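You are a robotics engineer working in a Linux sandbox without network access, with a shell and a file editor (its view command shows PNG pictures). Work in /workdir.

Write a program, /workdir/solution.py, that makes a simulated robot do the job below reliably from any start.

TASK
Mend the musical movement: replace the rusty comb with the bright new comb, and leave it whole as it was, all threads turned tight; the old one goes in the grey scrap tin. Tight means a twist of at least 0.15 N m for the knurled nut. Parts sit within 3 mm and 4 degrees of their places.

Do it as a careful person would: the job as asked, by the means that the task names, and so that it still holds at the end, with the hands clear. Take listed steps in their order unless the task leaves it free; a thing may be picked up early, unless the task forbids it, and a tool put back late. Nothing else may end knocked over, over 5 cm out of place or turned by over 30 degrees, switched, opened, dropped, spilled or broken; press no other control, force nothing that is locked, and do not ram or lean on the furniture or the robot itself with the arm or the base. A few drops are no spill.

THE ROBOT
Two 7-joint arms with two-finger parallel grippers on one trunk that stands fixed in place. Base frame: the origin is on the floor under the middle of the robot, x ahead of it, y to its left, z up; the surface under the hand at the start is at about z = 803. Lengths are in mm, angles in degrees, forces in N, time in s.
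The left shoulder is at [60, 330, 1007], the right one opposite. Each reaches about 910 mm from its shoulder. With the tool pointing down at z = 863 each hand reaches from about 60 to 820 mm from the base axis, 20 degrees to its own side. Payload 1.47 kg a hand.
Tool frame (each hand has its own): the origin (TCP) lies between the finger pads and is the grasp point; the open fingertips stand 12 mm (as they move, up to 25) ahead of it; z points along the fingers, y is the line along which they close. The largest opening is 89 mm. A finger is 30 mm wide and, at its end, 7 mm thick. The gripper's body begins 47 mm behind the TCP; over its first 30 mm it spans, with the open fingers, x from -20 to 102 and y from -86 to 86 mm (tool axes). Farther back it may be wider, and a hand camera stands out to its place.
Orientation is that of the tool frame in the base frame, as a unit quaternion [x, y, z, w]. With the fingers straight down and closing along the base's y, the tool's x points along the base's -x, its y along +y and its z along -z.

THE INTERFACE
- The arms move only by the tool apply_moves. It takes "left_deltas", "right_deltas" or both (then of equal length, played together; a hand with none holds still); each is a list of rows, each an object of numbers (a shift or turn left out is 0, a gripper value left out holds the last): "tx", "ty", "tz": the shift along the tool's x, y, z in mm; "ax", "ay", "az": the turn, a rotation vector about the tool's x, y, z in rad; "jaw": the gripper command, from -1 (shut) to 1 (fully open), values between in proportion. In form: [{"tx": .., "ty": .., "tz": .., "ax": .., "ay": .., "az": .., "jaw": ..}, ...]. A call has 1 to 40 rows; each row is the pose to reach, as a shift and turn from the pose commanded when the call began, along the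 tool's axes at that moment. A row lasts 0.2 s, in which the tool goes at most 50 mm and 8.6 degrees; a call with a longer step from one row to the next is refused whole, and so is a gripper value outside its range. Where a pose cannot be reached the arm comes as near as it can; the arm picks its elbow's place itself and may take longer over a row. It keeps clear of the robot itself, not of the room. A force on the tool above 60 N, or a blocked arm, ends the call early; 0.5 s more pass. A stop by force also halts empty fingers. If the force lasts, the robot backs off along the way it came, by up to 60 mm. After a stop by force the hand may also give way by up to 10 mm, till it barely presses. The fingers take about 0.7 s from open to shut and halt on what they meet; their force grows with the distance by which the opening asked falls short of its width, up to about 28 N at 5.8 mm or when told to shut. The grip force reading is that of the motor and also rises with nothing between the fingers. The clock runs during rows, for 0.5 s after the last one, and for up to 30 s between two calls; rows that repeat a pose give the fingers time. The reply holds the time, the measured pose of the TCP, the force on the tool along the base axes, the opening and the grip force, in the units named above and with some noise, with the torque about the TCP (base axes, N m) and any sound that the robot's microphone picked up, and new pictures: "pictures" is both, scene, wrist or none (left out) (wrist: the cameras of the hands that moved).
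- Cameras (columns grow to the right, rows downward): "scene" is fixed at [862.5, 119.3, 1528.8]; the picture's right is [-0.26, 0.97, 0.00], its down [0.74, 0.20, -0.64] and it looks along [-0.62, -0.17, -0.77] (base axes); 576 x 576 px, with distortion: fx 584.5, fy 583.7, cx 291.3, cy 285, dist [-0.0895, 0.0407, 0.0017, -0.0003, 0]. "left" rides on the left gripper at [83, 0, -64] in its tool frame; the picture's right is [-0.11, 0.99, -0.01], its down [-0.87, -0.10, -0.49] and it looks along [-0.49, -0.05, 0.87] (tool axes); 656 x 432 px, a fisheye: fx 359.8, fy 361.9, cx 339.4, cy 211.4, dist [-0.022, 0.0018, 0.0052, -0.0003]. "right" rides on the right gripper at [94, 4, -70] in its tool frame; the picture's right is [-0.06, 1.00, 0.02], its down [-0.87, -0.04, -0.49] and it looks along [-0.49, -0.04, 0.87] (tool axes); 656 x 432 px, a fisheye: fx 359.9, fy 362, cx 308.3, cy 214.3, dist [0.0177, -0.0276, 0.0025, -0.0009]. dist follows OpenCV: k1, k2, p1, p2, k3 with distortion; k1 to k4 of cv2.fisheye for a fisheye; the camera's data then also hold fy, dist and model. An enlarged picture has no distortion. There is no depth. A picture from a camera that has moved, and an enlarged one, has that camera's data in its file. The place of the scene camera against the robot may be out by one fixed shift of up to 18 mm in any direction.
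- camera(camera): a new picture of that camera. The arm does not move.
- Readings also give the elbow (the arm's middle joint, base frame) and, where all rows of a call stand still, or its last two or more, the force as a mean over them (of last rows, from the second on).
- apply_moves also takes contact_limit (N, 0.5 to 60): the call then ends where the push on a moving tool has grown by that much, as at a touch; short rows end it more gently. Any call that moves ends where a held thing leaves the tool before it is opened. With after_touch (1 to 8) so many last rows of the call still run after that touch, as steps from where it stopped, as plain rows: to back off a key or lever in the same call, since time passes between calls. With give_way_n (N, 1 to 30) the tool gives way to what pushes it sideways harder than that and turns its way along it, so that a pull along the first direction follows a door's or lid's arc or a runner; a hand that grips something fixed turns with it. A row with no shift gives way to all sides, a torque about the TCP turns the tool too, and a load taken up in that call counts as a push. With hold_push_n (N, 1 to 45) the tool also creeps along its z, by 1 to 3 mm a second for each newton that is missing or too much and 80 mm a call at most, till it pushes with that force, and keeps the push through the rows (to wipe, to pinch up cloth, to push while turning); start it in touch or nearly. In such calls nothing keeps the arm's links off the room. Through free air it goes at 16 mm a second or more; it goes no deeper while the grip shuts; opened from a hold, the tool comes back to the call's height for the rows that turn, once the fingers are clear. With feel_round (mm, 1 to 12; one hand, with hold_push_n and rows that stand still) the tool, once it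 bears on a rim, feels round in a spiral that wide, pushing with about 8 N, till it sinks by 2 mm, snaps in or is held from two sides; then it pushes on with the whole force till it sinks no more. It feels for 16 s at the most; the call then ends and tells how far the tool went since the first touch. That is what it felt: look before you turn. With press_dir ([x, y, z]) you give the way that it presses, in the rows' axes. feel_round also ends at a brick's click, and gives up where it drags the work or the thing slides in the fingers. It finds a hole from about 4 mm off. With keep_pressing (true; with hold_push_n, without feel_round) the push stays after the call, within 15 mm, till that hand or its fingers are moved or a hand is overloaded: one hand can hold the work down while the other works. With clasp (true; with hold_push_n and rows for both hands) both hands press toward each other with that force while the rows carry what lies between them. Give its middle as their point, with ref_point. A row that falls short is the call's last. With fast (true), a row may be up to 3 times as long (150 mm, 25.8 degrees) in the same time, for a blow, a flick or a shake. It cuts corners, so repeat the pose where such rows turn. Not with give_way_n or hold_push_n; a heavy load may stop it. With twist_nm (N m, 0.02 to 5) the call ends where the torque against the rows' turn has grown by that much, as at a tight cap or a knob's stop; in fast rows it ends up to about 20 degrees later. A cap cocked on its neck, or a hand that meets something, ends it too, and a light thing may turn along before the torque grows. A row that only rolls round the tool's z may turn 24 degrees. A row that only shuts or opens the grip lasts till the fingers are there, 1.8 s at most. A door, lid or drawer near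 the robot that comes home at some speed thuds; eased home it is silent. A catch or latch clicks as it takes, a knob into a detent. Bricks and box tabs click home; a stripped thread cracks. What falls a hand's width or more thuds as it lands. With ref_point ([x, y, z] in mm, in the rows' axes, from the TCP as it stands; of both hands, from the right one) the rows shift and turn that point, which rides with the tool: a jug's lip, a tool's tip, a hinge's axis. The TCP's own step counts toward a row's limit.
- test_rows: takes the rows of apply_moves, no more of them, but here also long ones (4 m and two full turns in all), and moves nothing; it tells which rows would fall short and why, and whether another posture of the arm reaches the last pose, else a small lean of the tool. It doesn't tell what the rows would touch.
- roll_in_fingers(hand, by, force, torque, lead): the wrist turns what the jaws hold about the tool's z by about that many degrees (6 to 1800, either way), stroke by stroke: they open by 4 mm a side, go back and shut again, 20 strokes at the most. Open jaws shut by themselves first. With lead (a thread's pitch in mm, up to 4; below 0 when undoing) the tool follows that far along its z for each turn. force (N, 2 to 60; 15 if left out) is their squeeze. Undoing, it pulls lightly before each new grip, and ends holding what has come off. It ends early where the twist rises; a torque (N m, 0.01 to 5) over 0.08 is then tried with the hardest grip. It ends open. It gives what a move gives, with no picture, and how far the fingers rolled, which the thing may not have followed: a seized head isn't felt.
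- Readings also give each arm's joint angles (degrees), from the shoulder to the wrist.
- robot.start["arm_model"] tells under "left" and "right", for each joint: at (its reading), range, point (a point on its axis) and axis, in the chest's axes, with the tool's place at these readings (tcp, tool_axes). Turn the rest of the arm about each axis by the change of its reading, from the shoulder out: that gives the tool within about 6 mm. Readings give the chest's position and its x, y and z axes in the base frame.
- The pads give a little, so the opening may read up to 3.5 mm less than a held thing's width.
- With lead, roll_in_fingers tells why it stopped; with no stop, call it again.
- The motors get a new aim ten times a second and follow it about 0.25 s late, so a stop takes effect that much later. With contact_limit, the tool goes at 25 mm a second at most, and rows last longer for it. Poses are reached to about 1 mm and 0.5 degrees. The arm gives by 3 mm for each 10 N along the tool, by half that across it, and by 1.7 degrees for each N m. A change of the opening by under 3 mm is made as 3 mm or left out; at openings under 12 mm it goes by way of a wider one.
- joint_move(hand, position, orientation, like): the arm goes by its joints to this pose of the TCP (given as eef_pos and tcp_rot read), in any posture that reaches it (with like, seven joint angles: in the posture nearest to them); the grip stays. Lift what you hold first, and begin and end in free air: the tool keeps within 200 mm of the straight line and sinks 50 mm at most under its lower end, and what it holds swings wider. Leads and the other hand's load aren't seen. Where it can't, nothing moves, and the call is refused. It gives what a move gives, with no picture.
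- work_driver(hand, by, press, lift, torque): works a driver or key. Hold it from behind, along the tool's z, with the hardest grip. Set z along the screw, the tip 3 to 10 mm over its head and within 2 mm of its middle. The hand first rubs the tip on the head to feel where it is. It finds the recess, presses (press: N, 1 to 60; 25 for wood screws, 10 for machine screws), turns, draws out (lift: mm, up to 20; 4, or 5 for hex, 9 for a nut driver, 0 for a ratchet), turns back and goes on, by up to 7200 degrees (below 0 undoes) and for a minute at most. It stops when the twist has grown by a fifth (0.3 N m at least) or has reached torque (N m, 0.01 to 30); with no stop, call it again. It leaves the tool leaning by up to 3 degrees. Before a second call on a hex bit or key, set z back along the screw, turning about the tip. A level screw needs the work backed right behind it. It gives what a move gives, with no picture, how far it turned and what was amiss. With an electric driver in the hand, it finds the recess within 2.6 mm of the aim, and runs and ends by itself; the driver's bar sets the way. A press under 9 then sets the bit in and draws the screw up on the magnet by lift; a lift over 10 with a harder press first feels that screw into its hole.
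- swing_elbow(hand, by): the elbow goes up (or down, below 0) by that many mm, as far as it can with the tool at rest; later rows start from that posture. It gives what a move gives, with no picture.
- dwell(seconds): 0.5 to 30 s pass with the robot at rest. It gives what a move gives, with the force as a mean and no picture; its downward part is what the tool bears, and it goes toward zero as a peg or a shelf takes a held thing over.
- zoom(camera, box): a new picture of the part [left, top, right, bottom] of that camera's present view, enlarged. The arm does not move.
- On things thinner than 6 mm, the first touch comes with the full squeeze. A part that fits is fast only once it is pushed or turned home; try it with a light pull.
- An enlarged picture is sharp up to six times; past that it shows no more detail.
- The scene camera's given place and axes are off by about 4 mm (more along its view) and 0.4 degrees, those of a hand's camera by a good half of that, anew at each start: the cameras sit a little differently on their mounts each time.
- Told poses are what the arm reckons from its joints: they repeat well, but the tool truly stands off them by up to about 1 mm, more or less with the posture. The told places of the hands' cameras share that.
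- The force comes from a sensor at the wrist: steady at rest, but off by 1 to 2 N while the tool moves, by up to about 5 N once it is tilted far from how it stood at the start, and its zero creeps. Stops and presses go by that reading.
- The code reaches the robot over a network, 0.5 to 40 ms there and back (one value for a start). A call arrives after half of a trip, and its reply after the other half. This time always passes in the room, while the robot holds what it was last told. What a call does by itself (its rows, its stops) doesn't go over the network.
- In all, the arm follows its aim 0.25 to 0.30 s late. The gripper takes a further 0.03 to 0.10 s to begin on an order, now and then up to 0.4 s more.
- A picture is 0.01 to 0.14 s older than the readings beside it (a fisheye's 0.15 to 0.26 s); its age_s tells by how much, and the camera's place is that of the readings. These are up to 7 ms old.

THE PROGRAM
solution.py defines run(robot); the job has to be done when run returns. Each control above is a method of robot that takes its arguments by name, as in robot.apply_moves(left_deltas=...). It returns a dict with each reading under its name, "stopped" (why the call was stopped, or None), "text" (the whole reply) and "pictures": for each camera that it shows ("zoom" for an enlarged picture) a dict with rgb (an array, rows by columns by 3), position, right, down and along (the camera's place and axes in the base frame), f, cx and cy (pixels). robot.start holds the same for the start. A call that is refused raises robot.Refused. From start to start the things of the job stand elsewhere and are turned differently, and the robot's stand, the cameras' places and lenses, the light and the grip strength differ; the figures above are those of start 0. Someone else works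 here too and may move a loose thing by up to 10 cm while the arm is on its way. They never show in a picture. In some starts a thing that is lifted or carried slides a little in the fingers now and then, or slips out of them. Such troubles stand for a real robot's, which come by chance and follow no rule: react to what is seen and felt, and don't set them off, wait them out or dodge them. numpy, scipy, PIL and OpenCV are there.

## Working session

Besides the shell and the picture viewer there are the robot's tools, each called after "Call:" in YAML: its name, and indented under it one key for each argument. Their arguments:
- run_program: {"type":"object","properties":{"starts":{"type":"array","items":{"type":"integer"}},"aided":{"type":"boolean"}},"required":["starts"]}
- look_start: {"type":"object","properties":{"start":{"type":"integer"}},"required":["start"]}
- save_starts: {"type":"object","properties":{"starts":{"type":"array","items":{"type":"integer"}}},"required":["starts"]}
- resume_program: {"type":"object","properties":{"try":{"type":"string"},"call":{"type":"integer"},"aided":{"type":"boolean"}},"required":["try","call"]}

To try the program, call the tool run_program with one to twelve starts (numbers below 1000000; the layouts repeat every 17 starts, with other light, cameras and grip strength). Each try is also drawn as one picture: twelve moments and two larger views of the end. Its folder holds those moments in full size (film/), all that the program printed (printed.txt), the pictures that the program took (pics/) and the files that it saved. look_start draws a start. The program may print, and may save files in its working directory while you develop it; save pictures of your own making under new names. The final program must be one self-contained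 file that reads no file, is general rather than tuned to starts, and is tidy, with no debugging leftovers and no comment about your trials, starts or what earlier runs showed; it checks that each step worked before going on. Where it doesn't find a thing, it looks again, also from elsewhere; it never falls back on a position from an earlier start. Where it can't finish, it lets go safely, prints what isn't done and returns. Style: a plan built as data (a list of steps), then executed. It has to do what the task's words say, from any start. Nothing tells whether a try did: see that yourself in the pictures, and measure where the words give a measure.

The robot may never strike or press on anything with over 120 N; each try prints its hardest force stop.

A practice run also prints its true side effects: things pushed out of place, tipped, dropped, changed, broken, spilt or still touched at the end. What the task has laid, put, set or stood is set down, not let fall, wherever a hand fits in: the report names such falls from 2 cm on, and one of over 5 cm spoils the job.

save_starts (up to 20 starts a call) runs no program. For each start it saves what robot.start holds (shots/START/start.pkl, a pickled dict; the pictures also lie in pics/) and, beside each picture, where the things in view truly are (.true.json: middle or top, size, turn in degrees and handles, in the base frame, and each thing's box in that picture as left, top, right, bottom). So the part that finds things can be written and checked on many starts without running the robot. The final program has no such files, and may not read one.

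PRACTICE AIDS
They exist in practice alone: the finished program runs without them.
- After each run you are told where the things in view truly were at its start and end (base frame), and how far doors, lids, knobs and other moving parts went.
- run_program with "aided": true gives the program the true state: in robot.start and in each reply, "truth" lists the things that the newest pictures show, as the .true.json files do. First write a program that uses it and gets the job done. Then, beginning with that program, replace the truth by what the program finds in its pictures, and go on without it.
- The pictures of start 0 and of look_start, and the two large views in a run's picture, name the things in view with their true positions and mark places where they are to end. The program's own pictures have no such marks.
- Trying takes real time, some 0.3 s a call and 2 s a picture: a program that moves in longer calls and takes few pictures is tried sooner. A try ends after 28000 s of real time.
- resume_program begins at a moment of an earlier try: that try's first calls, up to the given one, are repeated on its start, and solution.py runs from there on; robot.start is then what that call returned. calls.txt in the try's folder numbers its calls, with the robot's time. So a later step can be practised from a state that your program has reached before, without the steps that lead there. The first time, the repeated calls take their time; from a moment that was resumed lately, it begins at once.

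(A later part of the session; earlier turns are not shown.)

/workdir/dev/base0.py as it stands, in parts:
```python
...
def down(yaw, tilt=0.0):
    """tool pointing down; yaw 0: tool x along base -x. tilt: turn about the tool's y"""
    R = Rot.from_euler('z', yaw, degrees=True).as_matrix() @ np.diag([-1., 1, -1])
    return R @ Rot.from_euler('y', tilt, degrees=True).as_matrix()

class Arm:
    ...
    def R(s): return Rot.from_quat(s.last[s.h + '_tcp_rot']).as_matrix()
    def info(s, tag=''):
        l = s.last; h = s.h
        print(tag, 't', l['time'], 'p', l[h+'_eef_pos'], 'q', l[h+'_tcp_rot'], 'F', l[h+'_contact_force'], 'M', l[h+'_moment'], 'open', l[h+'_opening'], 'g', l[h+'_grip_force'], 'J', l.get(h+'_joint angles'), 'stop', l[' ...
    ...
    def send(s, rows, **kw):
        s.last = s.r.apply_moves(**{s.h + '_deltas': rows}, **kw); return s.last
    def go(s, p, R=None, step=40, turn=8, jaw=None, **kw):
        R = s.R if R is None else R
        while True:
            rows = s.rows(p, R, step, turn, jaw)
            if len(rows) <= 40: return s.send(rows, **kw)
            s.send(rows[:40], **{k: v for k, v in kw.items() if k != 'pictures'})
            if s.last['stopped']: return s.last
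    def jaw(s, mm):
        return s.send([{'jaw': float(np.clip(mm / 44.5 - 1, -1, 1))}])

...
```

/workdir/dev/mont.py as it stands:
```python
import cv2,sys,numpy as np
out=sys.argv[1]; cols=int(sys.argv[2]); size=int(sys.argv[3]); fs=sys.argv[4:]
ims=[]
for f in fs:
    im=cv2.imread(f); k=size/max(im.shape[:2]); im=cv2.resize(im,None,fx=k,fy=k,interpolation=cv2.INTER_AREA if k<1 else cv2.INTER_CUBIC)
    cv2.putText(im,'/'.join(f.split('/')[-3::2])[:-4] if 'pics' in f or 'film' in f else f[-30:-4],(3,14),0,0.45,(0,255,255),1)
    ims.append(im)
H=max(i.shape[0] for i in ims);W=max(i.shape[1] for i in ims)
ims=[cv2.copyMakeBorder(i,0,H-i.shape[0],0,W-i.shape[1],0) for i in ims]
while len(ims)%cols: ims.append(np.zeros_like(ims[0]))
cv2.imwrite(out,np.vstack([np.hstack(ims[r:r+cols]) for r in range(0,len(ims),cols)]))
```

View /workdir/dev/m1.png

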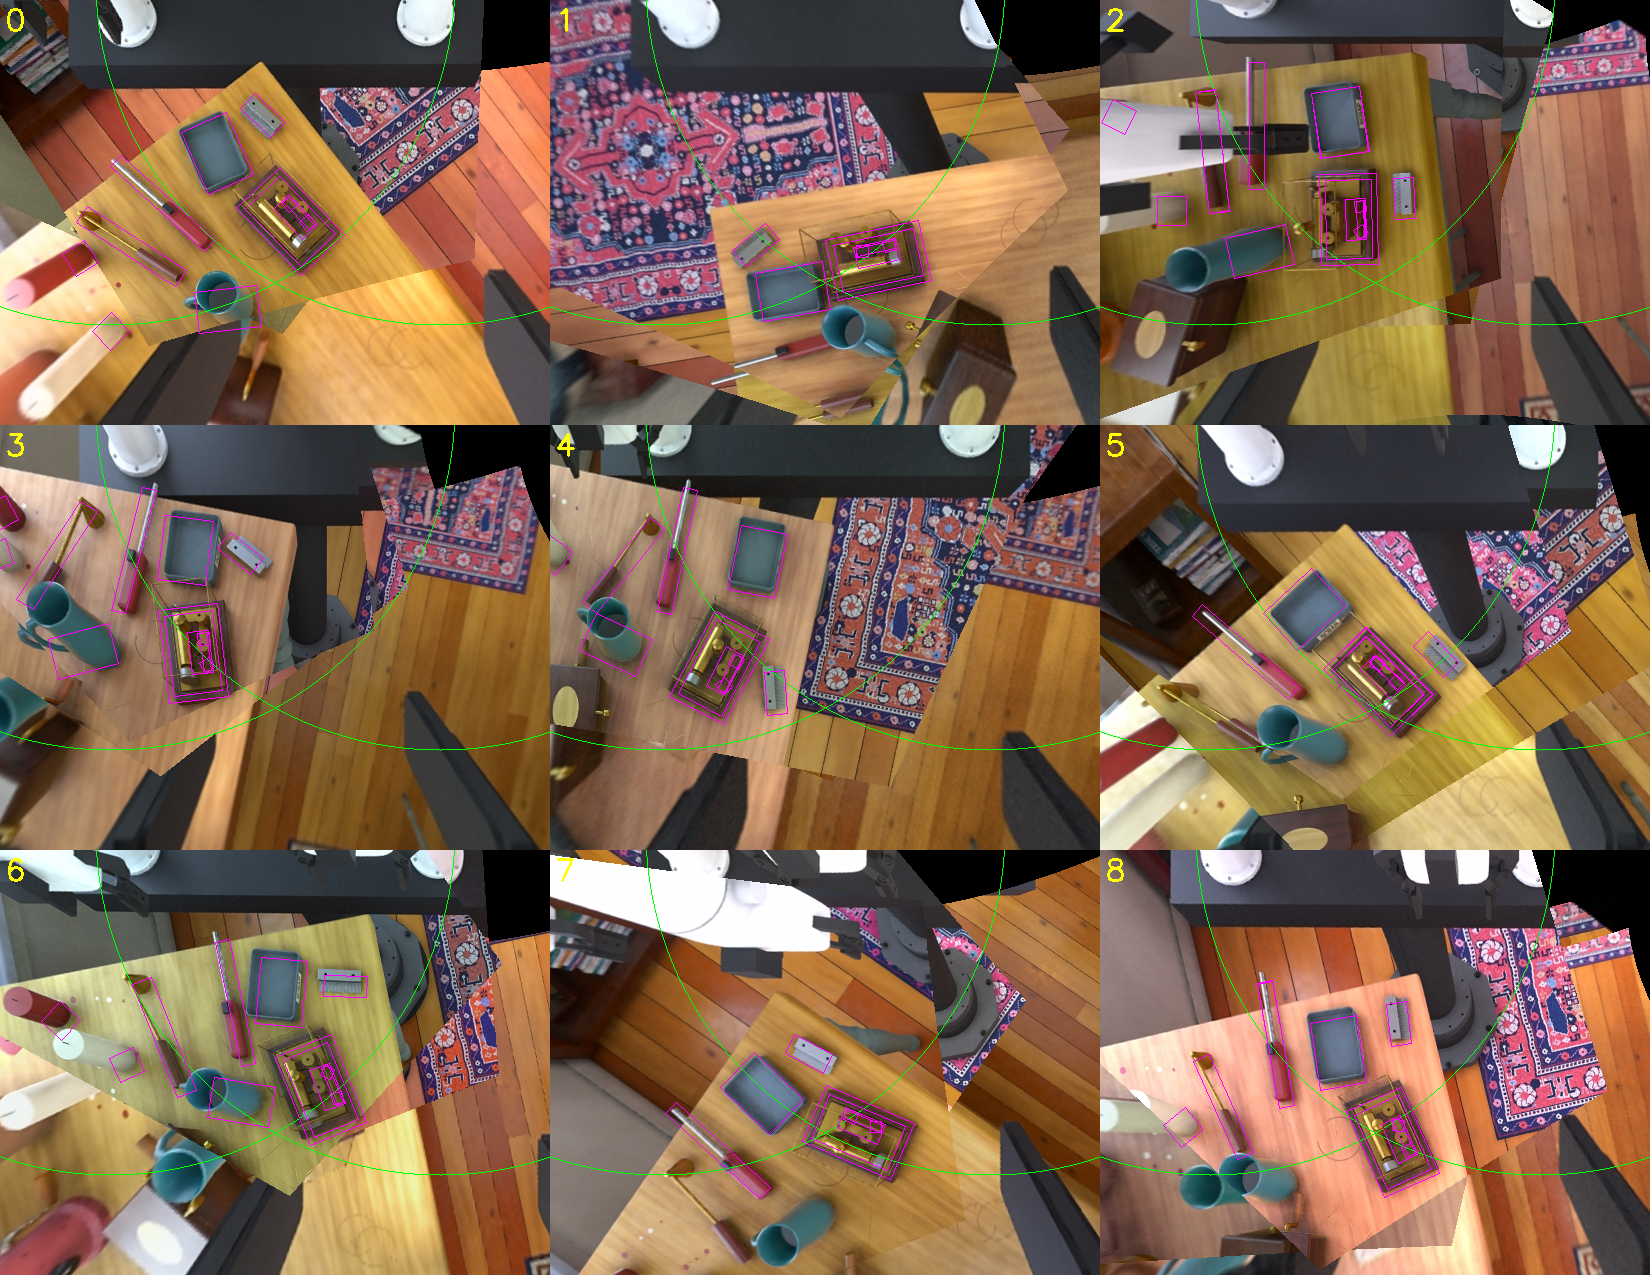

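View /workdir/dev/m2.png

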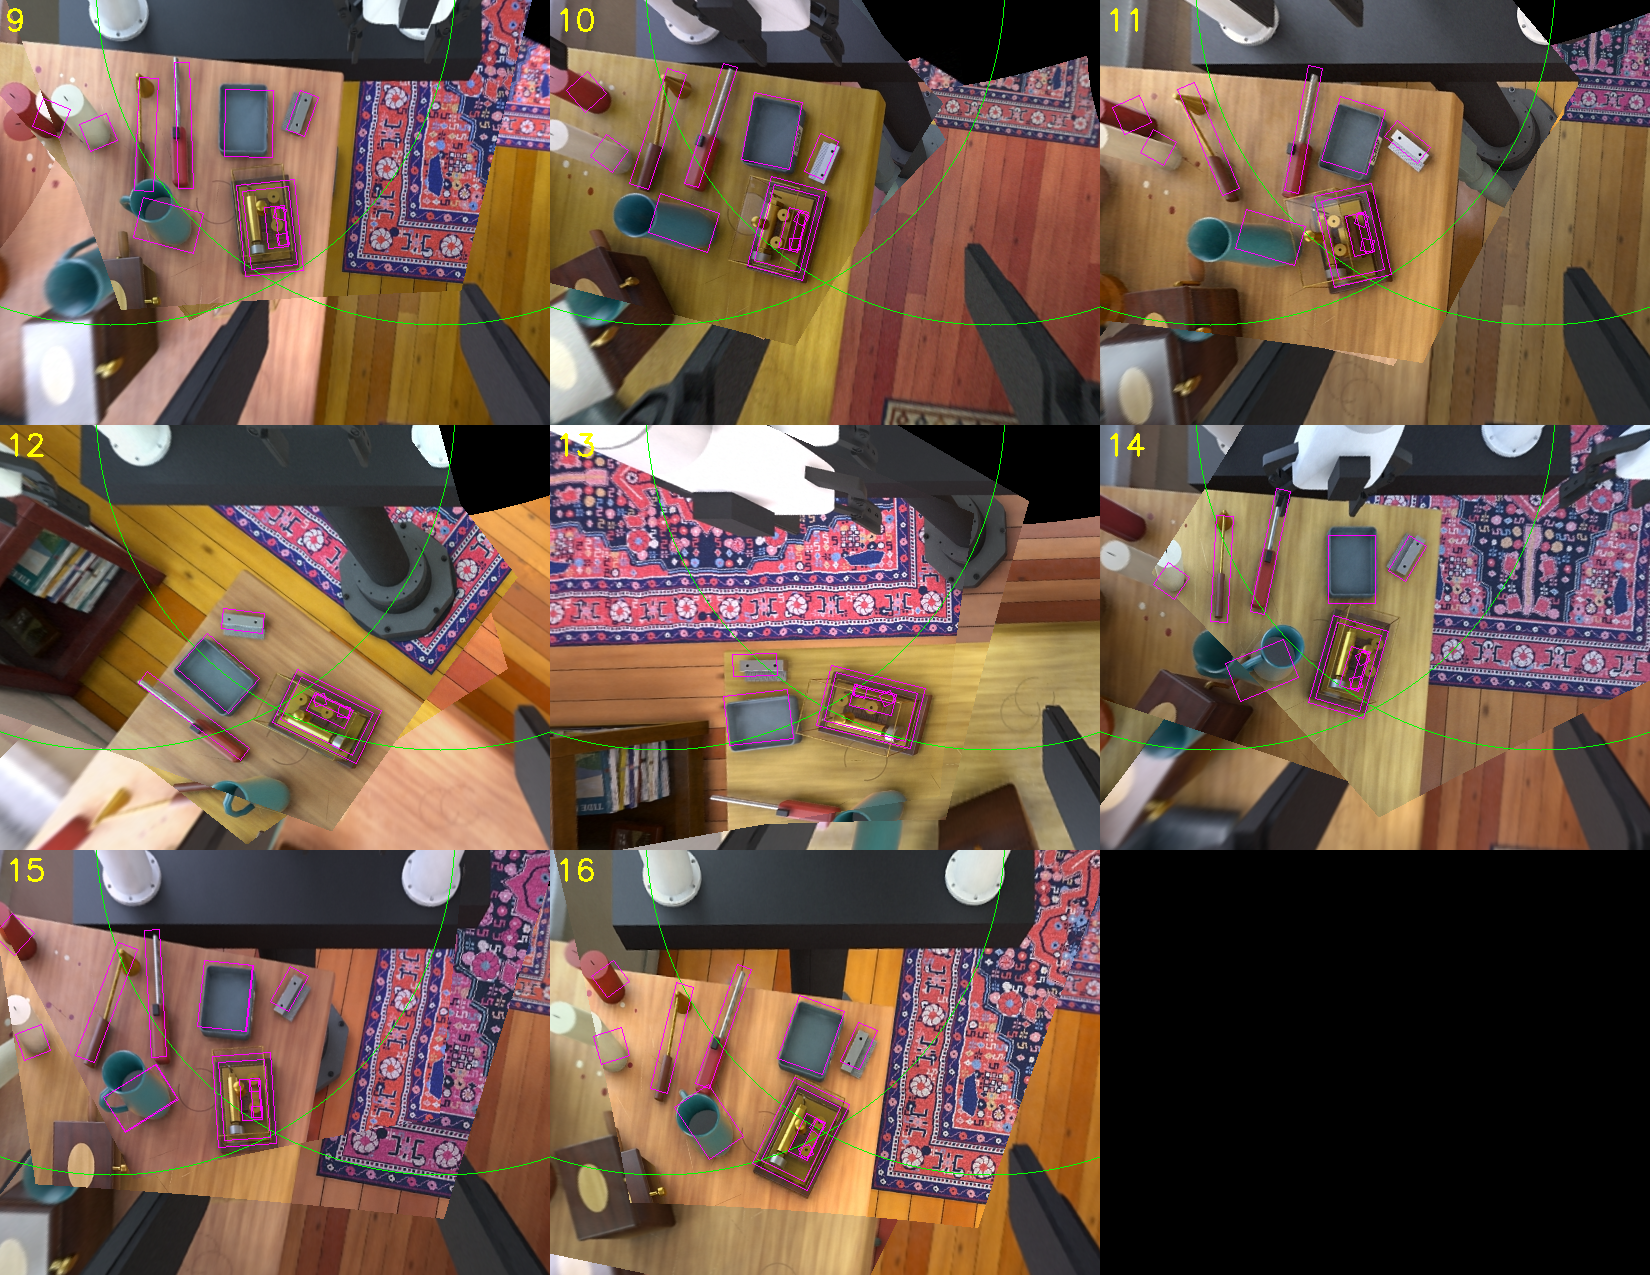

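```bash
cd /workdir; cat dev/base0.py - > solution.py <<'E'

def run(robot):
    tr = robot.start['truth']
    T = lambda n, k=0: [t for t in tr if t['name'] == n][k]
    mv = T('musical movement'); c = np.array(mv['centre']); yaw = mv['yaw'] + 180
    L = Arm(robot, 'left'); R = down(yaw)
    spot = np.array([660, 150, 0.])
    L.go([600,150,1000], R); L.info()
    for o in (89, 50, 32, 22, 15, 0):
        L.go(spot + [0,0,838], R); L.jaw(o)
        L.go(spot + [0,0,805], R, step=1.5, contact_limit=2); L.info(f'touch {o}')
        if o == 89: print(L.last['text'])
    L.go(spot + [0,0,960], R, jaw=0.0)
    k = np.array([c[0], c[1], 0])
    L.go(k + [0,0,960], R); L.info()
    L.go(k + [0,0,913], R, step=10, contact_limit=5); L.info()
    L.jaw(0); L.info('grip'); print(L.last['text'])
    robot.camera(camera='left')
    L.go(k + [0,0,990], R, step=8, pictures='both'); L.info('lift')
    L.go(spot + [10,10,990], R, step=20); L.info()
    L.go(spot + [10,10,880], R, step=5, contact_limit=3); L.info('set')
    L.jaw(45)
    L.go(spot + [10,10,960], R)
    n = np.array(T('knurled nut', 1)['centre'])
    L.go([n[0], n[1], 940], R, pictures='wrist'); L.info()
    robot.zoom(camera='left', box=[200,130,500,430])
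    L.go([n[0], n[1], 888], R, step=5, contact_limit=4, pictures='wrist'); L.info()
    L.last = robot.roll_in_fingers(hand='left', by=-360, lead=-0.7); print(L.last['text']); print(list(L.last))
    robot.camera(camera='left')
E
```

```text
(no output)
```

Call:
run_program:
  starts: [0]
  aided: true

```text
start 0: the program ran to its end; ended at 80 s after 34 calls; force stops 0; side effects: the hand isn't clear of rusty comb; picture: runs/004_start0/film.png
truly, at the start (base frame, mm): bright new comb middle [331.0, -24.0, 808.0], turned -134.0 degrees; brass clamp bar middle [527.0, 48.0, 857.0], turned -136.0 degrees; clear dust cover middle [543.0, 31.0, 865.0], turned -136.0 degrees; knurled nut middle [546.0, 66.0, 867.0], turned -136.0 degrees; knurled nut middle [508.0, 29.0, 867.0], turned -136.0 degrees; rusty comb middle [534.0, 41.0, 847.0], turned -136.0 degrees; scrap tin top [407.0, -115.0, 807.0], turned -156.0 degrees; lighter trigger middle [528.0, -201.0, 833.0], slid to -0.0 (shut 0.0, open 3.0); grey scrap tin middle [407.0, -115.0, 814.0], turned -156.0 degrees; long gas lighter middle [507.0, -224.0, 815.0], turned -132.0 degrees; candle snuffer middle [593.0, -287.0, 821.0], turned -123.0 degrees; pillar candle middle [617.0, -389.0, 840.0], turned -149.0 degrees; musical movement middle [543.0, 31.0, 837.0], turned -136.0 degrees; plant jug middle [719.0, -94.0, 863.0], turned -83.0 degrees; pillar candle middle [763.0, -328.0, 850.0], turned -136.0 degrees
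truly, at the end (base frame, mm): bright new comb middle [331.0, -24.0, 808.0], turned -134.0 degrees; brass clamp bar middle [527.0, 48.0, 857.0], turned -136.0 degrees; clear dust cover middle [670.0, 160.0, 843.0], turned -136.0 degrees; knurled nut middle [546.0, 66.0, 867.0], turned -136.0 degrees; knurled nut middle [508.0, 30.0, 868.0], turned -137.0 degrees; rusty comb middle [534.0, 41.0, 847.0], turned -136.0 degrees; scrap tin top [407.0, -115.0, 807.0], turned -156.0 degrees; musical movement middle [543.0, 31.0, 837.0], turned -136.0 degrees; grey scrap tin middle [407.0, -115.0, 814.0], turned -156.0 degrees; long gas lighter middle [507.0, -224.0, 815.0], turned -132.0 degrees; lighter trigger middle [528.0, -201.0, 833.0], slid to -0.0 (shut 0.0, open 3.0); plant jug middle [719.0, -94.0, 863.0], turned -83.0 degrees; candle snuffer middle [593.0, -287.0, 821.0], turned -123.0 degrees; pillar candle middle [617.0, -389.0, 840.0], turned -149.0 degrees; music box lid middle [900.0, -49.0, 881.0], turned to -0.0 degrees (shut 0.0, open 100.0); walnut music box middle [899.0, -52.0, 839.0], turned 165.0 degrees
truly, parts that move: lighter trigger slides from 0 (shut) to 3 (open) mm: -0 at the start, -0 to -0 on the way, -0 at the end; music box crank turns from 0 (shut) to 360 (open) degrees: -0 at the start, -0 to -0 on the way, -0 at the end; music box lid turns from 0 (shut) to 100 (open) degrees: -0 at the start, -0 to -0 on the way, -0 at the end
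132.8]
right_elbow: [104.1, -484.1, 1257.9]
left joints allow a turn about the tool's z of: [70.0, -310.0]
chest position: [-0.0, -0.1, 1007.1]
chest axes: [[1.0, 0.0, 0.0], [0.0, 1.0, 0.0], [0.0, 0.0, 1.0]]
lift t 41.5 p [543.4, 30.7, 990.8] q [-0.374, 0.928, 0.002, -0.003] F [0.0, 0.4, -0.7] M [-0.07, 0.01, 0.0] open 18.4 g 27.6 J [56.6, 21.2, -30.5, 88.6, 11.1, 73.5, -111.5] stop None
 t 44.1 p [669.3, 159.9, 989.8] q [-0.376, 0.927, 0.002, 0.0] F [-0.3, -0.2, -1.3] M [0.0, -0.04, 0.01] open 18.4 g 27.6 J [35.3, 37.0, -31.7, 66.1, 18.5, 81.7, -129.5] stop None
set t 48.9 p [669.9, 160.2, 891.4] q [-0.377, 0.926, -0.002, 0.0] F [0.2, 0.0, 0.4] M [0.06, -0.07, -0.03] open 18.4 g 27.7 J [37.0, 39.6, -30.7, 78.8, 20.9, 67.1, -131.7] stop stopped in row 22 (left hand): the force on the tool changed by as much as was asked; the commanded pose now lies on the row's line, as far along as the tool got
 t 53.0 p [507.8, 28.5, 940.3] q [-0.373, 0.928, -0.001, 0.0] F [0.2, 0.7, 0.4] M [-0.1, 0.04, 0.0] open 44.4 g 0.0 J [60.0, 16.4, -29.2, 103.0, 9.0, 62.8, -108.5] stop None
 t 55.8 p [507.7, 29.3, 887.9] q [-0.377, 0.926, 0.0, -0.002] F [0.2, 0.3, 0.5] M [-0.05, 0.04, 0.01] open 44.4 g 0.1 J [61.0, 20.3, -30.1, 107.3, 12.3, 55.7, -110.3] stop None
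time: 80.0
left_eef_pos: [507.4, 29.5, 888.3]
left_tcp_rot: [0.927, 0.375, -0.004, 0.001]
left_contact_force: [-0.1, 0.4, 0.3]
left_mean force: [-0.02, 0.38, 0.17]
left_moment: [-0.08, -0.02, 0.01]
left_opening: 34.7
left_grip_force: 0.1
left_joint angles: [70.8, 23.0, -41.7, 107.0, 18.5, 57.0, 65.1]
left_elbow: [142.0, 199.0, 1261.0]
right_eef_pos: [415.7, -203.9, 1083.8]
right_tcp_rot: [0.001, 1.0, 0.0, 0.0]
right_contact_force: [0.1, -0.1, 1.0]
right_mean force: [0.17, -0.08, 0.97]
right_moment: [0.02, 0.03, 0.0]
right_opening: 88.8
right_grip_force: 0.0
right_joint angles: [91.2, -38.2, -50.6, 115.7, -28.6, 90.8, -132.9]
right_elbow: [104.1, -484.1, 1257.9]
chest position: [-0.0, -0.1, 1007.1]
chest axes: [[1.0, 0.0, 0.0], [0.0, 1.0, 0.0], [0.0, 0.0, 1.0]]
fingers rolled: -360.0
strokes: 3
['stopped', 'text', 'time', 'left_eef_pos', 'left_tcp_rot', 'left_contact_force', 'left_mean force', 'left_moment', 'left_opening', 'left_grip_force', 'left_joint angles', 'left_elbow', 'right_eef_pos', 'right_tcp_rot', 'right_contact_force', 'right_mean force', 'right_moment', 'right_opening', 'right_grip_force', 'right_joint angles', 'right_elbow', 'chest position', 'chest axes', 'fingers rolled', 'strokes', 'truth', 'pictures']
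```

```bash
cd /workdir; d=$(ls -d runs/* | tail -1); grep -vE "^(right_|chest)" $d/printed.txt; ls $d/pics | grep png; tail -3 $d/calls.txt
```

```text
 t 3.0 p [600.1, 150.2, 1001.1] q [-0.375, 0.927, 0.0, -0.001] F [0.0, 0.4, 0.0] M [-0.05, 0.0, 0.0] open 88.8 g 0.0 J [51.0, 23.2, -40.9, 86.9, 15.5, 75.9, -127.5] stop None
touch 89 t 10.2 p [661.2, 149.9, 817.8] q [-0.375, 0.927, -0.002, 0.002] F [-0.3, 0.5, 0.9] M [-0.11, 0.02, -0.01] open 88.8 g 0.1 J [40.6, 44.3, -32.3, 85.1, 26.2, 57.9, -134.2] stop stopped in row 17 (left hand): the force on the tool changed by as much as was asked; the commanded pose now lies on the row's line, as far along as the tool got
time: 10.2
left_eef_pos: [661.2, 149.9, 817.8]
left_tcp_rot: [-0.375, 0.927, -0.002, 0.002]
left_contact_force: [-0.3, 0.5, 0.9]
left_moment: [-0.11, 0.02, -0.01]
left_opening: 88.8
left_grip_force: 0.1
left_joint angles: [40.6, 44.3, -32.3, 85.1, 26.2, 57.9, -134.2]
left_elbow: [257.8, 197.0, 1186.1]
left joints allow a turn about the tool's z of: [80.0, -320.0]
stopped in row 17 (left hand): the force on the tool changed by as much as was asked; the commanded pose now lies on the row's line, as far along as the tool got
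touch 50 t 15.2 p [659.5, 150.4, 824.3] q [-0.375, 0.927, 0.0, 0.001] F [0.7, 0.6, 0.5] M [-0.06, 0.06, 0.0] open 49.9 g 0.0 J [40.5, 43.3, -31.9, 85.3, 25.2, 58.5, -133.7] stop stopped in row 12 (left hand): the force on the tool changed by as much as was asked; the commanded pose now lies on the row's line, as far along as the tool got
touch 32 t 19.5 p [660.4, 149.8, 826.5] q [-0.375, 0.927, -0.001, 0.0] F [-0.2, 0.3, 0.7] M [-0.02, -0.02, 0.0] open 32.0 g 0.1 J [40.0, 43.2, -31.4, 84.9, 24.7, 58.8, -133.4] stop stopped in row 10 (left hand): the force on the tool changed by as much as was asked; the commanded pose now lies on the row's line, as far along as the tool got
touch 22 t 23.8 p [660.2, 149.7, 826.7] q [-0.373, 0.928, 0.001, 0.001] F [0.1, 0.6, 0.6] M [-0.06, -0.01, 0.0] open 22.1 g 0.1 J [39.7, 43.1, -30.9, 84.8, 24.1, 58.8, -133.1] stop stopped in row 10 (left hand): the force on the tool changed by as much as was asked; the commanded pose now lies on the row's line, as far along as the tool got
touch 15 t 28.1 p [660.4, 149.7, 826.6] q [-0.373, 0.928, 0.001, 0.001] F [-0.2, 0.5, 0.8] M [-0.08, -0.04, 0.0] open 14.7 g 0.0 J [39.3, 43.0, -30.5, 84.8, 23.7, 58.7, -133.0] stop stopped in row 10 (left hand): the force on the tool changed by as much as was asked; the commanded pose now lies on the row's line, as far along as the tool got
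touch 0 t 32.4 p [659.9, 150.2, 826.1] q [-0.377, 0.926, 0.001, -0.004] F [0.2, 0.5, 0.7] M [-0.07, 0.02, 0.0] open 0.0 g 23.1 J [38.8, 43.1, -29.9, 84.4, 23.5, 59.2, -132.4] stop stopped in row 10 (left hand): the force on the tool changed by as much as was asked; the commanded pose now lies on the row's line, as far along as the tool got
 t 35.3 p [543.0, 30.5, 958.4] q [-0.374, 0.927, 0.002, 0.003] F [0.4, 0.8, 0.3] M [-0.1, 0.09, 0.0] open 44.4 g 0.0 J [57.0, 21.7, -30.0, 93.3, 11.1, 68.0, -111.5] stop None
 t 37.7 p [543.1, 30.6, 913.3] q [-0.373, 0.928, -0.003, 0.001] F [-0.1, 0.4, 0.4] M [-0.06, -0.02, 0.0] open 44.4 g 0.0 J [57.9, 24.1, -30.8, 98.1, 13.9, 61.4, -113.5] stop None
grip t 38.9 p [543.2, 30.9, 913.3] q [-0.374, 0.928, -0.003, 0.001] F [-0.1, 0.3, 0.3] M [-0.03, 0.0, 0.01] open 18.4 g 28.1 J [57.9, 24.1, -30.9, 98.1, 13.9, 61.4, -113.5] stop None
time: 38.9
left_eef_pos: [543.2, 30.9, 913.3]
left_tcp_rot: [-0.374, 0.928, -0.003, 0.001]
left_contact_force: [-0.1, 0.3, 0.3]
left_mean force: [-0.11, 0.2, 0.31]
left_moment: [-0.03, 0.0, 0.01]
left_opening: 18.4
left_grip_force: 28.1
left_joint angles: [57.9, 24.1, -30.9, 98.1, 13.9, 61.4, -113.5]
left_elbow: [167.9, 208.0, 1256.0]
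left joints allow a turn about the tool's z of: [70.0, -310.0]
lift t 41.5 p [543.4, 30.7, 990.8] q [-0.374, 0.928, 0.002, -0.003] F [0.0, 0.4, -0.7] M [-0.07, 0.01, 0.0] open 18.4 g 27.6 J [56.6, 21.2, -30.5, 88.6, 11.1, 73.5, -111.5] stop None
 t 44.1 p [669.3, 159.9, 989.8] q [-0.376, 0.927, 0.002, 0.0] F [-0.3, -0.2, -1.3] M [0.0, -0.04, 0.01] open 18.4 g 27.6 J [35.3, 37.0, -31.7, 66.1, 18.5, 81.7, -129.5] stop None
set t 48.9 p [669.9, 160.2, 891.4] q [-0.377, 0.926, -0.002, 0.0] F [0.2, 0.0, 0.4] M [0.06, -0.07, -0.03] open 18.4 g 27.7 J [37.0, 39.6, -30.7, 78.8, 20.9, 67.1, -131.7] stop stopped in row 22 (left hand): the force on the tool changed by as much as was asked; the commanded pose now lies on the row's line, as far along as the tool got
 t 53.0 p [507.8, 28.5, 940.3] q [-0.373, 0.928, -0.001, 0.0] F [0.2, 0.7, 0.4] M [-0.1, 0.04, 0.0] open 44.4 g 0.0 J [60.0, 16.4, -29.2, 103.0, 9.0, 62.8, -108.5] stop None
 t 55.8 p [507.7, 29.3, 887.9] q [-0.377, 0.926, 0.0, -0.002] F [0.2, 0.3, 0.5] M [-0.05, 0.04, 0.01] open 44.4 g 0.1 J [61.0, 20.3, -30.1, 107.3, 12.3, 55.7, -110.3] stop None
time: 80.0
left_eef_pos: [507.4, 29.5, 888.3]
left_tcp_rot: [0.927, 0.375, -0.004, 0.001]
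left_contact_force: [-0.1, 0.4, 0.3]
left_mean force: [-0.02, 0.38, 0.17]
left_moment: [-0.08, -0.02, 0.01]
left_opening: 34.7
left_grip_force: 0.1
left_joint angles: [70.8, 23.0, -41.7, 107.0, 18.5, 57.0, 65.1]
left_elbow: [142.0, 199.0, 1261.0]
fingers rolled: -360.0
strokes: 3
['stopped', 'text', 'time', 'left_eef_pos', 'left_tcp_rot', 'left_contact_force', 'left_mean force', 'left_moment', 'left_opening', 'left_grip_force', 'left_joint angles', 'left_elbow', 'right_eef_pos', 'right_tcp_rot', 'right_contact_force', 'right_mean force', 'right_moment', 'right_opening', 'right_grip_force', 'right_joint angles', 'right_elbow', 'chest position', 'chest axes', 'fingers rolled', 'strokes', 'truth', 'pictures']
000_left.png
000_right.png
000_scene.png
030_left.png
031_left.png
031_scene.png
037_left.png
038_zoom.png
039_left.png
043_left.png
32 55.8 s apply_moves
33 80.0 s roll_in_fingers
34 80.0 s camera
```

```bash
cd /workdir; P=runs/004_start0/pics; python3 dev/mont.py dev/v.png 2 656 $P/030_left.png $P/031_scene.png $P/037_left.png $P/038_zoom.png $P/039_left.png $P/043_left.png
```

```text
(no output)
```

View /workdir/dev/v.png

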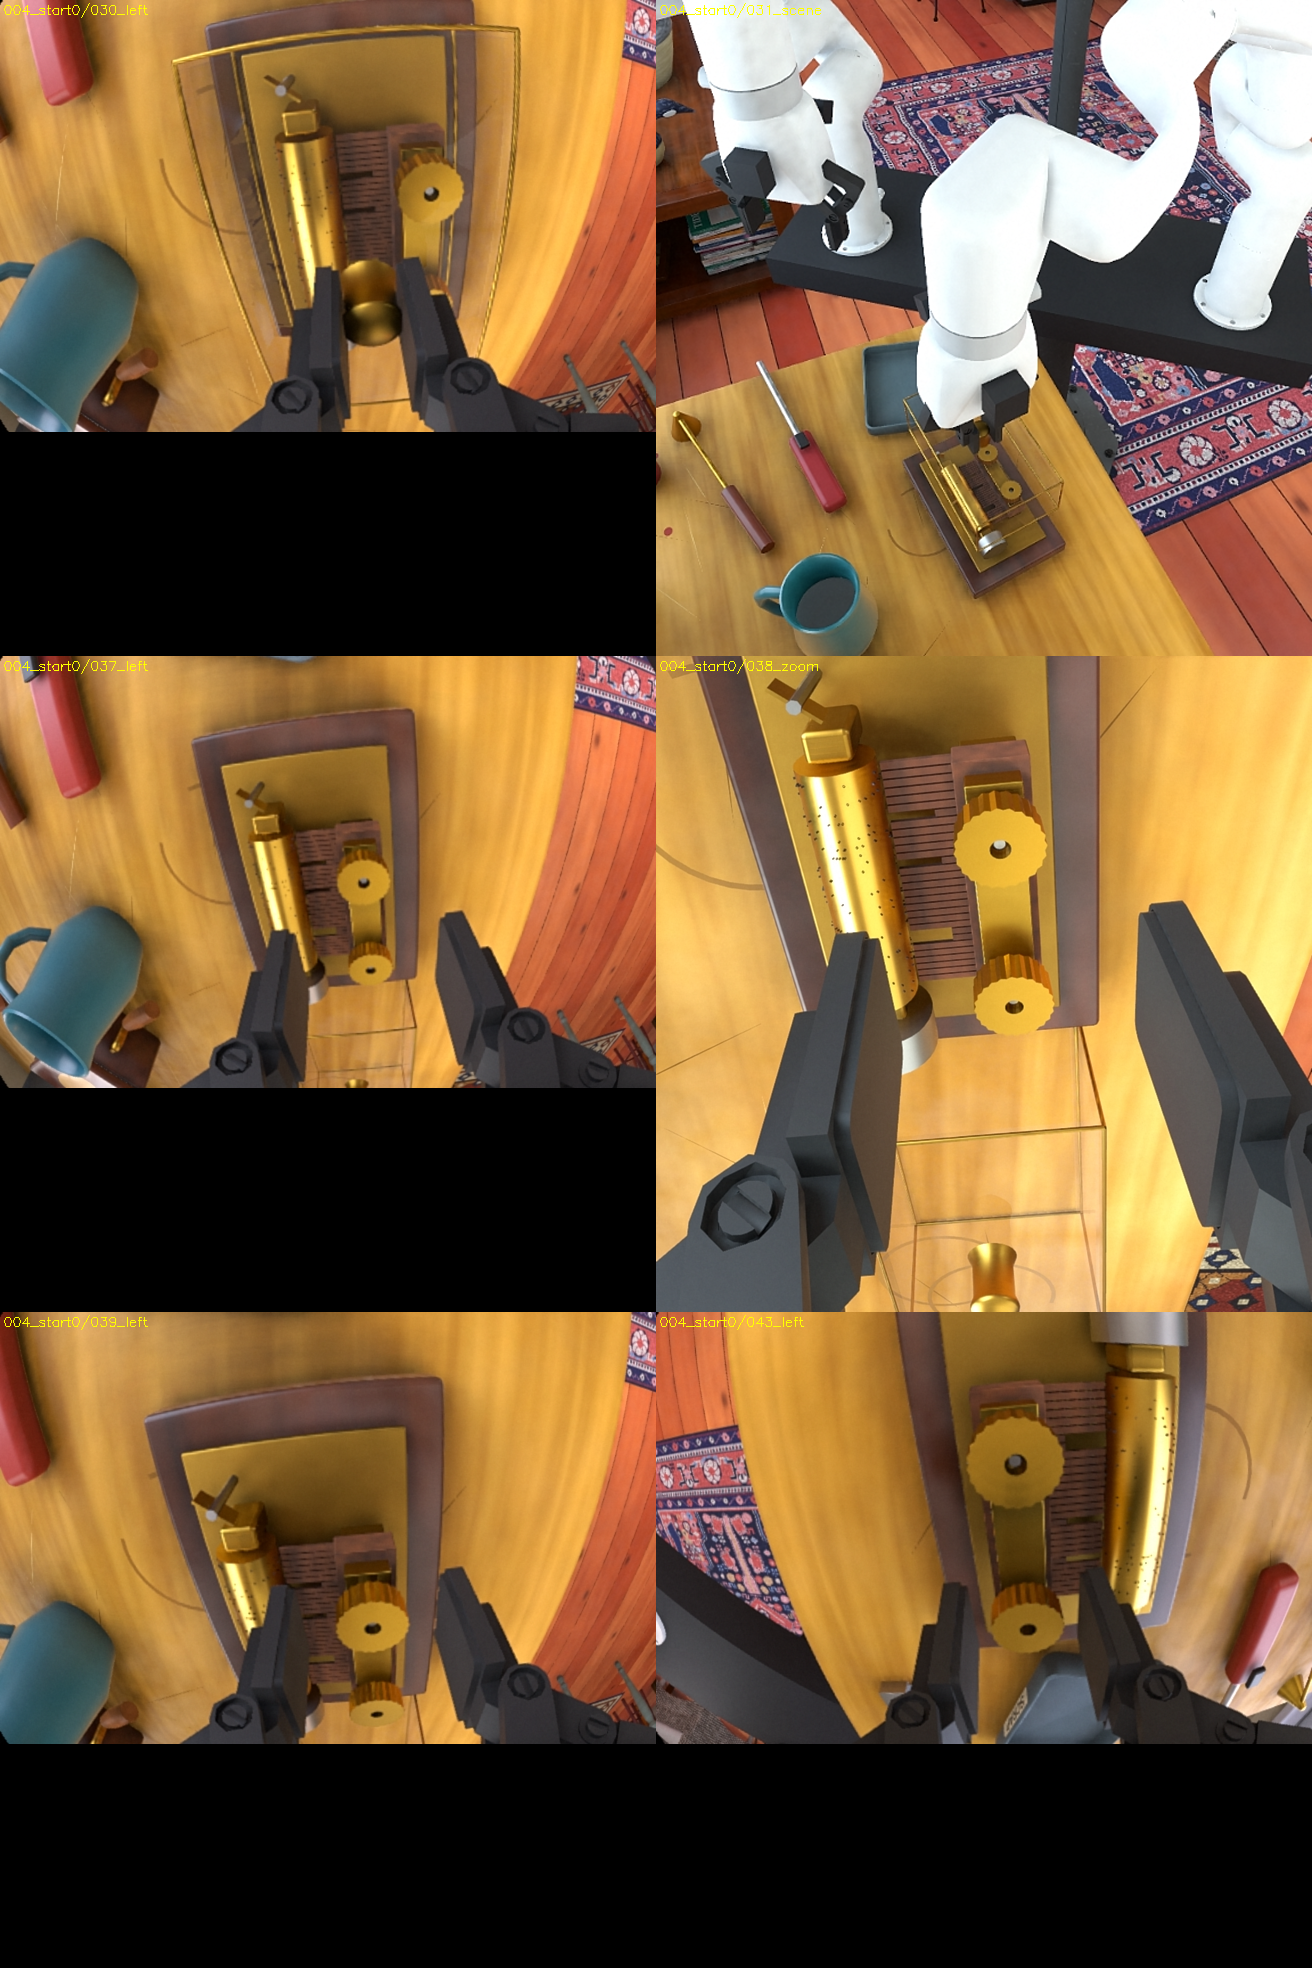

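```bash
cd /workdir; cat dev/base0.py - > solution.py <<'E'

def show(rep, names=('knurled nut',)):
    print('   ', [(t['name'], t['centre'], t['yaw'], t['tilt'], t['foot_top_z']) for t in rep['truth'] if t['name'] in names])
def extra(rep):
    print('   ', {k: v for k, v in rep.items() if not k.startswith(('left_', 'right_', 'chest')) and k not in ('text', 'truth', 'pictures')})
def run(robot):
    L = Arm(robot, 'left'); R = down(44)
    for k in range(8):
        L.last = robot.roll_in_fingers(hand='left', by=-480, lead=-1.0); L.info('roll'); extra(L.last); show(robot.camera(camera='left'))
        if L.last['left_opening'] < 27: break
    print(L.last['text'])
    robot.zoom(camera='left', box=[290,240,450,400])
    L.go(L.p + [0,0,25], step=3, contact_limit=6, pictures='wrist'); L.info('lift'); show(L.last)
    robot.zoom(camera='left', box=[270,160,470,360])
    p = L.p + [3, 2, 5]; R = L.R
    for k in range(5):
        L.go(p, R); print(L.p - p, np.degrees(Rot.from_matrix(L.R @ R.T).as_rotvec()).round(2))
    for k in range(3):
        L.last = robot.dwell(seconds=1); print(L.p - p)
E
```

```text
(no output)
```

Call:
resume_program:
  try: "004_start0"
  call: 34
  aided: true

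```text
start 0: the program ran to its end; ended at 221 s after 17 calls; force stops 0; side effects: movement nut1 is still touched; picture: runs/005_start0/film.png
truly, at the start (base frame, mm): bright new comb middle [331.0, -24.0, 808.0], turned -134.0 degrees; brass clamp bar middle [527.0, 48.0, 857.0], turned -136.0 degrees; clear dust cover middle [543.0, 31.0, 865.0], turned -136.0 degrees; knurled nut middle [546.0, 66.0, 867.0], turned -136.0 degrees; knurled nut middle [508.0, 29.0, 867.0], turned -136.0 degrees; rusty comb middle [534.0, 41.0, 847.0], turned -136.0 degrees; scrap tin top [407.0, -115.0, 807.0], turned -156.0 degrees; lighter trigger middle [528.0, -201.0, 833.0], slid to -0.0 (shut 0.0, open 3.0); grey scrap tin middle [407.0, -115.0, 814.0], turned -156.0 degrees; long gas lighter middle [507.0, -224.0, 815.0], turned -132.0 degrees; candle snuffer middle [593.0, -287.0, 821.0], turned -123.0 degrees; pillar candle middle [617.0, -389.0, 840.0], turned -149.0 degrees; musical movement middle [543.0, 31.0, 837.0], turned -136.0 degrees; plant jug middle [719.0, -94.0, 863.0], turned -83.0 degrees; pillar candle middle [763.0, -328.0, 850.0], turned -136.0 degrees
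truly, at the end (base frame, mm): bright new comb middle [331.0, -24.0, 808.0], turned -134.0 degrees; brass clamp bar middle [527.0, 48.0, 857.0], turned -136.0 degrees; clear dust cover middle [670.0, 160.0, 843.0], turned -136.0 degrees; knurled nut middle [546.0, 67.0, 867.0], turned -136.0 degrees; knurled nut middle [511.0, 32.0, 906.0], turned -140.0 degrees; rusty comb middle [534.0, 41.0, 847.0], turned -136.0 degrees; scrap tin top [407.0, -115.0, 807.0], turned -156.0 degrees; musical movement middle [543.0, 31.0, 837.0], turned -136.0 degrees; grey scrap tin middle [407.0, -115.0, 814.0], turned -156.0 degrees; long gas lighter middle [507.0, -224.0, 815.0], turned -132.0 degrees; plant jug middle [719.0, -94.0, 863.0], turned -83.0 degrees; lighter trigger middle [528.0, -201.0, 833.0], slid to -0.0 (shut 0.0, open 3.0); music box crank middle [783.0, -21.0, 827.0], turned to -0.0 degrees (shut 0.0, open 360.0); candle snuffer middle [593.0, -287.0, 821.0], turned -123.0 degrees; pillar candle middle [617.0, -389.0, 840.0], turned -149.0 degrees; music box lid middle [900.0, -49.0, 881.0], turned to -0.0 degrees (shut 0.0, open 100.0)
truly, parts that move: lighter trigger slides from 0 (shut) to 3 (open) mm: -0 at the start, -0 to -0 on the way, -0 at the end; music box crank turns from 0 (shut) to 360 (open) degrees: -0 at the start, -0 to -0 on the way, -0 at the end; music box lid turns from 0 (shut) to 100 (open) degrees: -0 at the start, -0 to -0 on the way, -0 at the end
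, 0.0] M [0.05, 0.01, 0.0] open 34.7 g 0.0 J [42.8, 18.0, -10.2, 107.2, 4.8, 55.6, 10.5] stop None
    {'stopped': None, 'time': 128.3, 'fingers rolled': -480.0, 'strokes': 5}
    [('knurled nut', [546.0, 67.0, 867.0], -136.0, 0, [860.0, 874.0]), ('knurled nut', [508.0, 30.0, 869.0], -20.0, 0, [862.0, 876.0])]
roll t 166.9 p [507.0, 29.7, 890.8] q [0.637, 0.771, -0.005, 0.0] F [0.2, 0.1, 0.2] M [-0.01, 0.03, 0.0] open 34.7 g 0.1 J [46.7, 17.9, -14.3, 107.6, 6.0, 55.2, 130.4] stop None
    {'stopped': None, 'time': 166.9, 'fingers rolled': -480.0, 'strokes': 4}
    [('knurled nut', [546.0, 66.0, 867.0], -136.0, 0, [860.0, 874.0]), ('knurled nut', [507.0, 30.0, 870.0], 100.0, 0, [863.0, 877.0])]
roll t 210.6 p [507.0, 29.6, 896.9] q [0.937, 0.35, -0.003, 0.003] F [0.2, 0.0, -0.3] M [0.0, 0.03, 0.01] open 22.8 g 27.3 J [33.4, 16.9, 0.4, 107.3, 0.3, 55.7, 74.6] stop it has come off its thread and is still held
    {'stopped': 'it has come off its thread and is still held', 'time': 210.6, 'fingers rolled': -480.0, 'strokes': 4}
    [('knurled nut', [546.0, 67.0, 867.0], -136.0, 0, [860.0, 874.0]), ('knurled nut', [508.0, 30.0, 876.0], -140.0, 0, [869.0, 883.0])]
time: 210.6
left_eef_pos: [507.0, 29.6, 896.9]
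left_tcp_rot: [0.937, 0.35, -0.003, 0.003]
left_contact_force: [0.2, 0.0, -0.3]
left_moment: [0.0, 0.03, 0.01]
left_opening: 22.8
left_grip_force: 27.3
left_joint angles: [33.4, 16.9, 0.4, 107.3, 0.3, 55.7, 74.6]
left_elbow: [172.9, 255.2, 1271.9]
right_eef_pos: [415.7, -203.9, 1083.8]
right_tcp_rot: [0.001, 1.0, 0.0, 0.0]
right_contact_force: [0.2, 0.2, 0.6]
right_moment: [-0.04, 0.03, 0.01]
right_opening: 88.8
right_grip_force: 0.1
right_joint angles: [91.1, -38.2, -50.6, 115.7, -28.5, 90.7, -132.9]
right_elbow: [104.1, -484.1, 1257.9]
chest position: [-0.0, -0.1, 1007.1]
chest axes: [[1.0, 0.0, 0.0], [0.0, 1.0, 0.0], [0.0, 0.0, 1.0]]
fingers rolled: -480.0
strokes: 4
stopped: it has come off its thread and is still held
lift t 213.0 p [507.1, 29.4, 922.4] q [0.937, 0.35, -0.003, 0.003] F [0.3, 0.0, -0.1] M [0.0, 0.04, 0.01] open 22.8 g 27.3 J [33.3, 15.3, 0.5, 105.2, 0.3, 59.5, 74.6] stop None
    [('knurled nut', [546.0, 67.0, 867.0], -136.0, 0, [860.0, 874.0]), ('knurled nut', [508.0, 30.0, 902.0], -140.0, 0, [895.0, 908.0])]
[-0.5  0.1 -0.8] [ 0.11  0.04 -0.  ]
[0.2 0.  0.2] [ 0.11  0.04 -0.  ]
[ 0.2 -0.1  0.2] [ 0.11  0.04 -0.  ]
[ 0.2 -0.1  0.2] [-0.43 -0.16  0.  ]
[0.2 0.  0. ] [ 0.11  0.04 -0.  ]
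[ 0.1  0.1 -0.2]
[ 0.1  0.1 -0.2]
[ 0.1  0.1 -0.2]
```

```bash
cd /workdir; d=$(ls -d runs/* | tail -1); echo $d; grep -vE "^(right_|chest)" $d/printed.txt; ls $d/pics | grep png; tail -3 $d/calls.txt
```

```text
runs/005_start0
roll t 128.3 p [506.9, 30.2, 889.8] q [0.985, -0.172, -0.006, 0.005] F [0.1, -0.4, 0.0] M [0.05, 0.01, 0.0] open 34.7 g 0.0 J [42.8, 18.0, -10.2, 107.2, 4.8, 55.6, 10.5] stop None
    {'stopped': None, 'time': 128.3, 'fingers rolled': -480.0, 'strokes': 5}
    [('knurled nut', [546.0, 67.0, 867.0], -136.0, 0, [860.0, 874.0]), ('knurled nut', [508.0, 30.0, 869.0], -20.0, 0, [862.0, 876.0])]
roll t 166.9 p [507.0, 29.7, 890.8] q [0.637, 0.771, -0.005, 0.0] F [0.2, 0.1, 0.2] M [-0.01, 0.03, 0.0] open 34.7 g 0.1 J [46.7, 17.9, -14.3, 107.6, 6.0, 55.2, 130.4] stop None
    {'stopped': None, 'time': 166.9, 'fingers rolled': -480.0, 'strokes': 4}
    [('knurled nut', [546.0, 66.0, 867.0], -136.0, 0, [860.0, 874.0]), ('knurled nut', [507.0, 30.0, 870.0], 100.0, 0, [863.0, 877.0])]
roll t 210.6 p [507.0, 29.6, 896.9] q [0.937, 0.35, -0.003, 0.003] F [0.2, 0.0, -0.3] M [0.0, 0.03, 0.01] open 22.8 g 27.3 J [33.4, 16.9, 0.4, 107.3, 0.3, 55.7, 74.6] stop it has come off its thread and is still held
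    {'stopped': 'it has come off its thread and is still held', 'time': 210.6, 'fingers rolled': -480.0, 'strokes': 4}
    [('knurled nut', [546.0, 67.0, 867.0], -136.0, 0, [860.0, 874.0]), ('knurled nut', [508.0, 30.0, 876.0], -140.0, 0, [869.0, 883.0])]
time: 210.6
left_eef_pos: [507.0, 29.6, 896.9]
left_tcp_rot: [0.937, 0.35, -0.003, 0.003]
left_contact_force: [0.2, 0.0, -0.3]
left_moment: [0.0, 0.03, 0.01]
left_opening: 22.8
left_grip_force: 27.3
left_joint angles: [33.4, 16.9, 0.4, 107.3, 0.3, 55.7, 74.6]
left_elbow: [172.9, 255.2, 1271.9]
fingers rolled: -480.0
strokes: 4
stopped: it has come off its thread and is still held
lift t 213.0 p [507.1, 29.4, 922.4] q [0.937, 0.35, -0.003, 0.003] F [0.3, 0.0, -0.1] M [0.0, 0.04, 0.01] open 22.8 g 27.3 J [33.3, 15.3, 0.5, 105.2, 0.3, 59.5, 74.6] stop None
    [('knurled nut', [546.0, 67.0, 867.0], -136.0, 0, [860.0, 874.0]), ('knurled nut', [508.0, 30.0, 902.0], -140.0, 0, [895.0, 908.0])]
[-0.5  0.1 -0.8] [ 0.11  0.04 -0.  ]
[0.2 0.  0.2] [ 0.11  0.04 -0.  ]
[ 0.2 -0.1  0.2] [ 0.11  0.04 -0.  ]
[ 0.2 -0.1  0.2] [-0.43 -0.16  0.  ]
[0.2 0.  0. ] [ 0.11  0.04 -0.  ]
[ 0.1  0.1 -0.2]
[ 0.1  0.1 -0.2]
[ 0.1  0.1 -0.2]
045_left.png
048_left.png
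051_left.png
054_left.png
055_zoom.png
056_left.png
057_zoom.png
49 218.4 s dwell
50 219.9 s dwell
51 221.4 s dwell
```

```bash
cd /workdir; cat >> dev/base0.py <<'E'

def show(rep, names=('knurled nut',)):
    print('   ', [(t['name'], t['centre'], t['yaw'], t['tilt'], t['foot_top_z']) for t in rep['truth'] if t['name'] in names])
def extra(rep):
    print('   ', {k: v for k, v in rep.items() if not k.startswith(('left_', 'right_', 'chest')) and k not in ('text', 'truth', 'pictures')})
def yaw_of(R): return np.degrees(np.arctan2(-R[1,0], -R[0,0]))
def spin(L, by):
    n = int(np.ceil(abs(by) / 20)) or 1
    L.send([{'az': float(-np.radians(by) * k / n)} for k in range(1, n + 1)])
def set_yaw(L, yaw, j7):
    J = L.last[L.h + '_joint angles'][6]; sg = 1 if L.h == 'left' else -1
    d = yaw - yaw_of(L.R); d += 360 * np.round((sg * (j7 - J) - d) / 360)
    spin(L, d)
def fine(L, p, R):
    for k in range(3):
        if np.linalg.norm(L.p - p) < 0.3: break
        L.go(p, R)
E
cat dev/base0.py - > solution.py <<'E'
def run(robot):
    L = Arm(robot, 'left'); R = down(44)
    set_yaw(L, 44, -110)
    def put(x, y, z):
        L.go([x, y, 925], R); L.go([x, y, z + 12], R); L.go([x, y, z - 10], R, step=2, contact_limit=3); L.info('put')
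        L.jaw(36); L.go([x, y, 925], R)
    put(440, 75, 831)
    L.go([546, 66.5, 925], R); fine(L, [546, 66.5, 925], R); L.go([546, 66.5, 888], R, step=5); fine(L, [546, 66.5, 888], R)
    L.last = robot.roll_in_fingers(hand='left', by=-1300, lead=-0.8); L.info('roll'); extra(L.last); show(robot.camera(camera='left'))
    for k in range(12):
        if L.last['left_opening'] < 27: break
        L.last = robot.roll_in_fingers(hand='left', by=-60, lead=-0.8); L.info('roll'); extra(L.last)
    L.go(L.p + [0,0,25], step=3, contact_limit=6); L.info('lift')
    set_yaw(L, 44, -110)
    put(480, 115, 831)
    camp = np.array([83, 0, -64.]); along = np.array([-0.49, -0.05, 0.87])
    def look(t, yaw, tilt, dist, box=(228,116,428,316)):
        R = down(yaw, tilt)
        p = np.array(t) - R @ (camp + along * dist)
        L.go(p, R); L.info(str(p))
        z = robot.zoom(camera='left', box=list(box))
    c = np.array([527, 48, 862.])
    look(c, 44, 20, 180, (229,101,449,321))
    look(c, 134, -25, 200, (239,111,439,311))
    L.go([527, 48, 925], R); L.jaw(28); fine(L, [527, 48, 925], R)
    L.go([527, 48, 870], R, step=3, contact_limit=3); L.info('touch comb top')
    L.go(L.p + [0,0,1.2], R); L.jaw(0); L.info('bar')
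    robot.zoom(camera='left', box=[250,192,490,432])
    L.go([527, 48, 925], R, step=2, contact_limit=6); L.info('bar up')
    show(robot.zoom(camera='left', box=[250,192,490,432]), ('brass clamp bar',))
    put(400, 30, 828)
    look(c, 44, 20, 180, (229,101,449,321))
    look(c, 44, -30, 200, (239,111,439,311))
    look(c, 134, -25, 200, (239,111,439,311))
    L.go([527, 48, 925], R); L.jaw(32); fine(L, [527, 48, 925], R)
    L.go([527, 48, 860], R, step=3, contact_limit=3); L.info('touch teeth')
    L.go(L.p + [0,0,1.2], R); L.jaw(0); L.info('comb')
    robot.zoom(camera='left', box=[250,192,490,432])
    L.go([527, 48, 925], R, step=2, contact_limit=6); L.info('comb up')
    show(robot.zoom(camera='left', box=[250,192,490,432]), ('rusty comb',))
    put(402, -110, 835)
    look(c, 44, 20, 180, (229,101,449,321))
    look(c, 134, -25, 200, (239,111,439,311))
E
```

```text
(no output)
```

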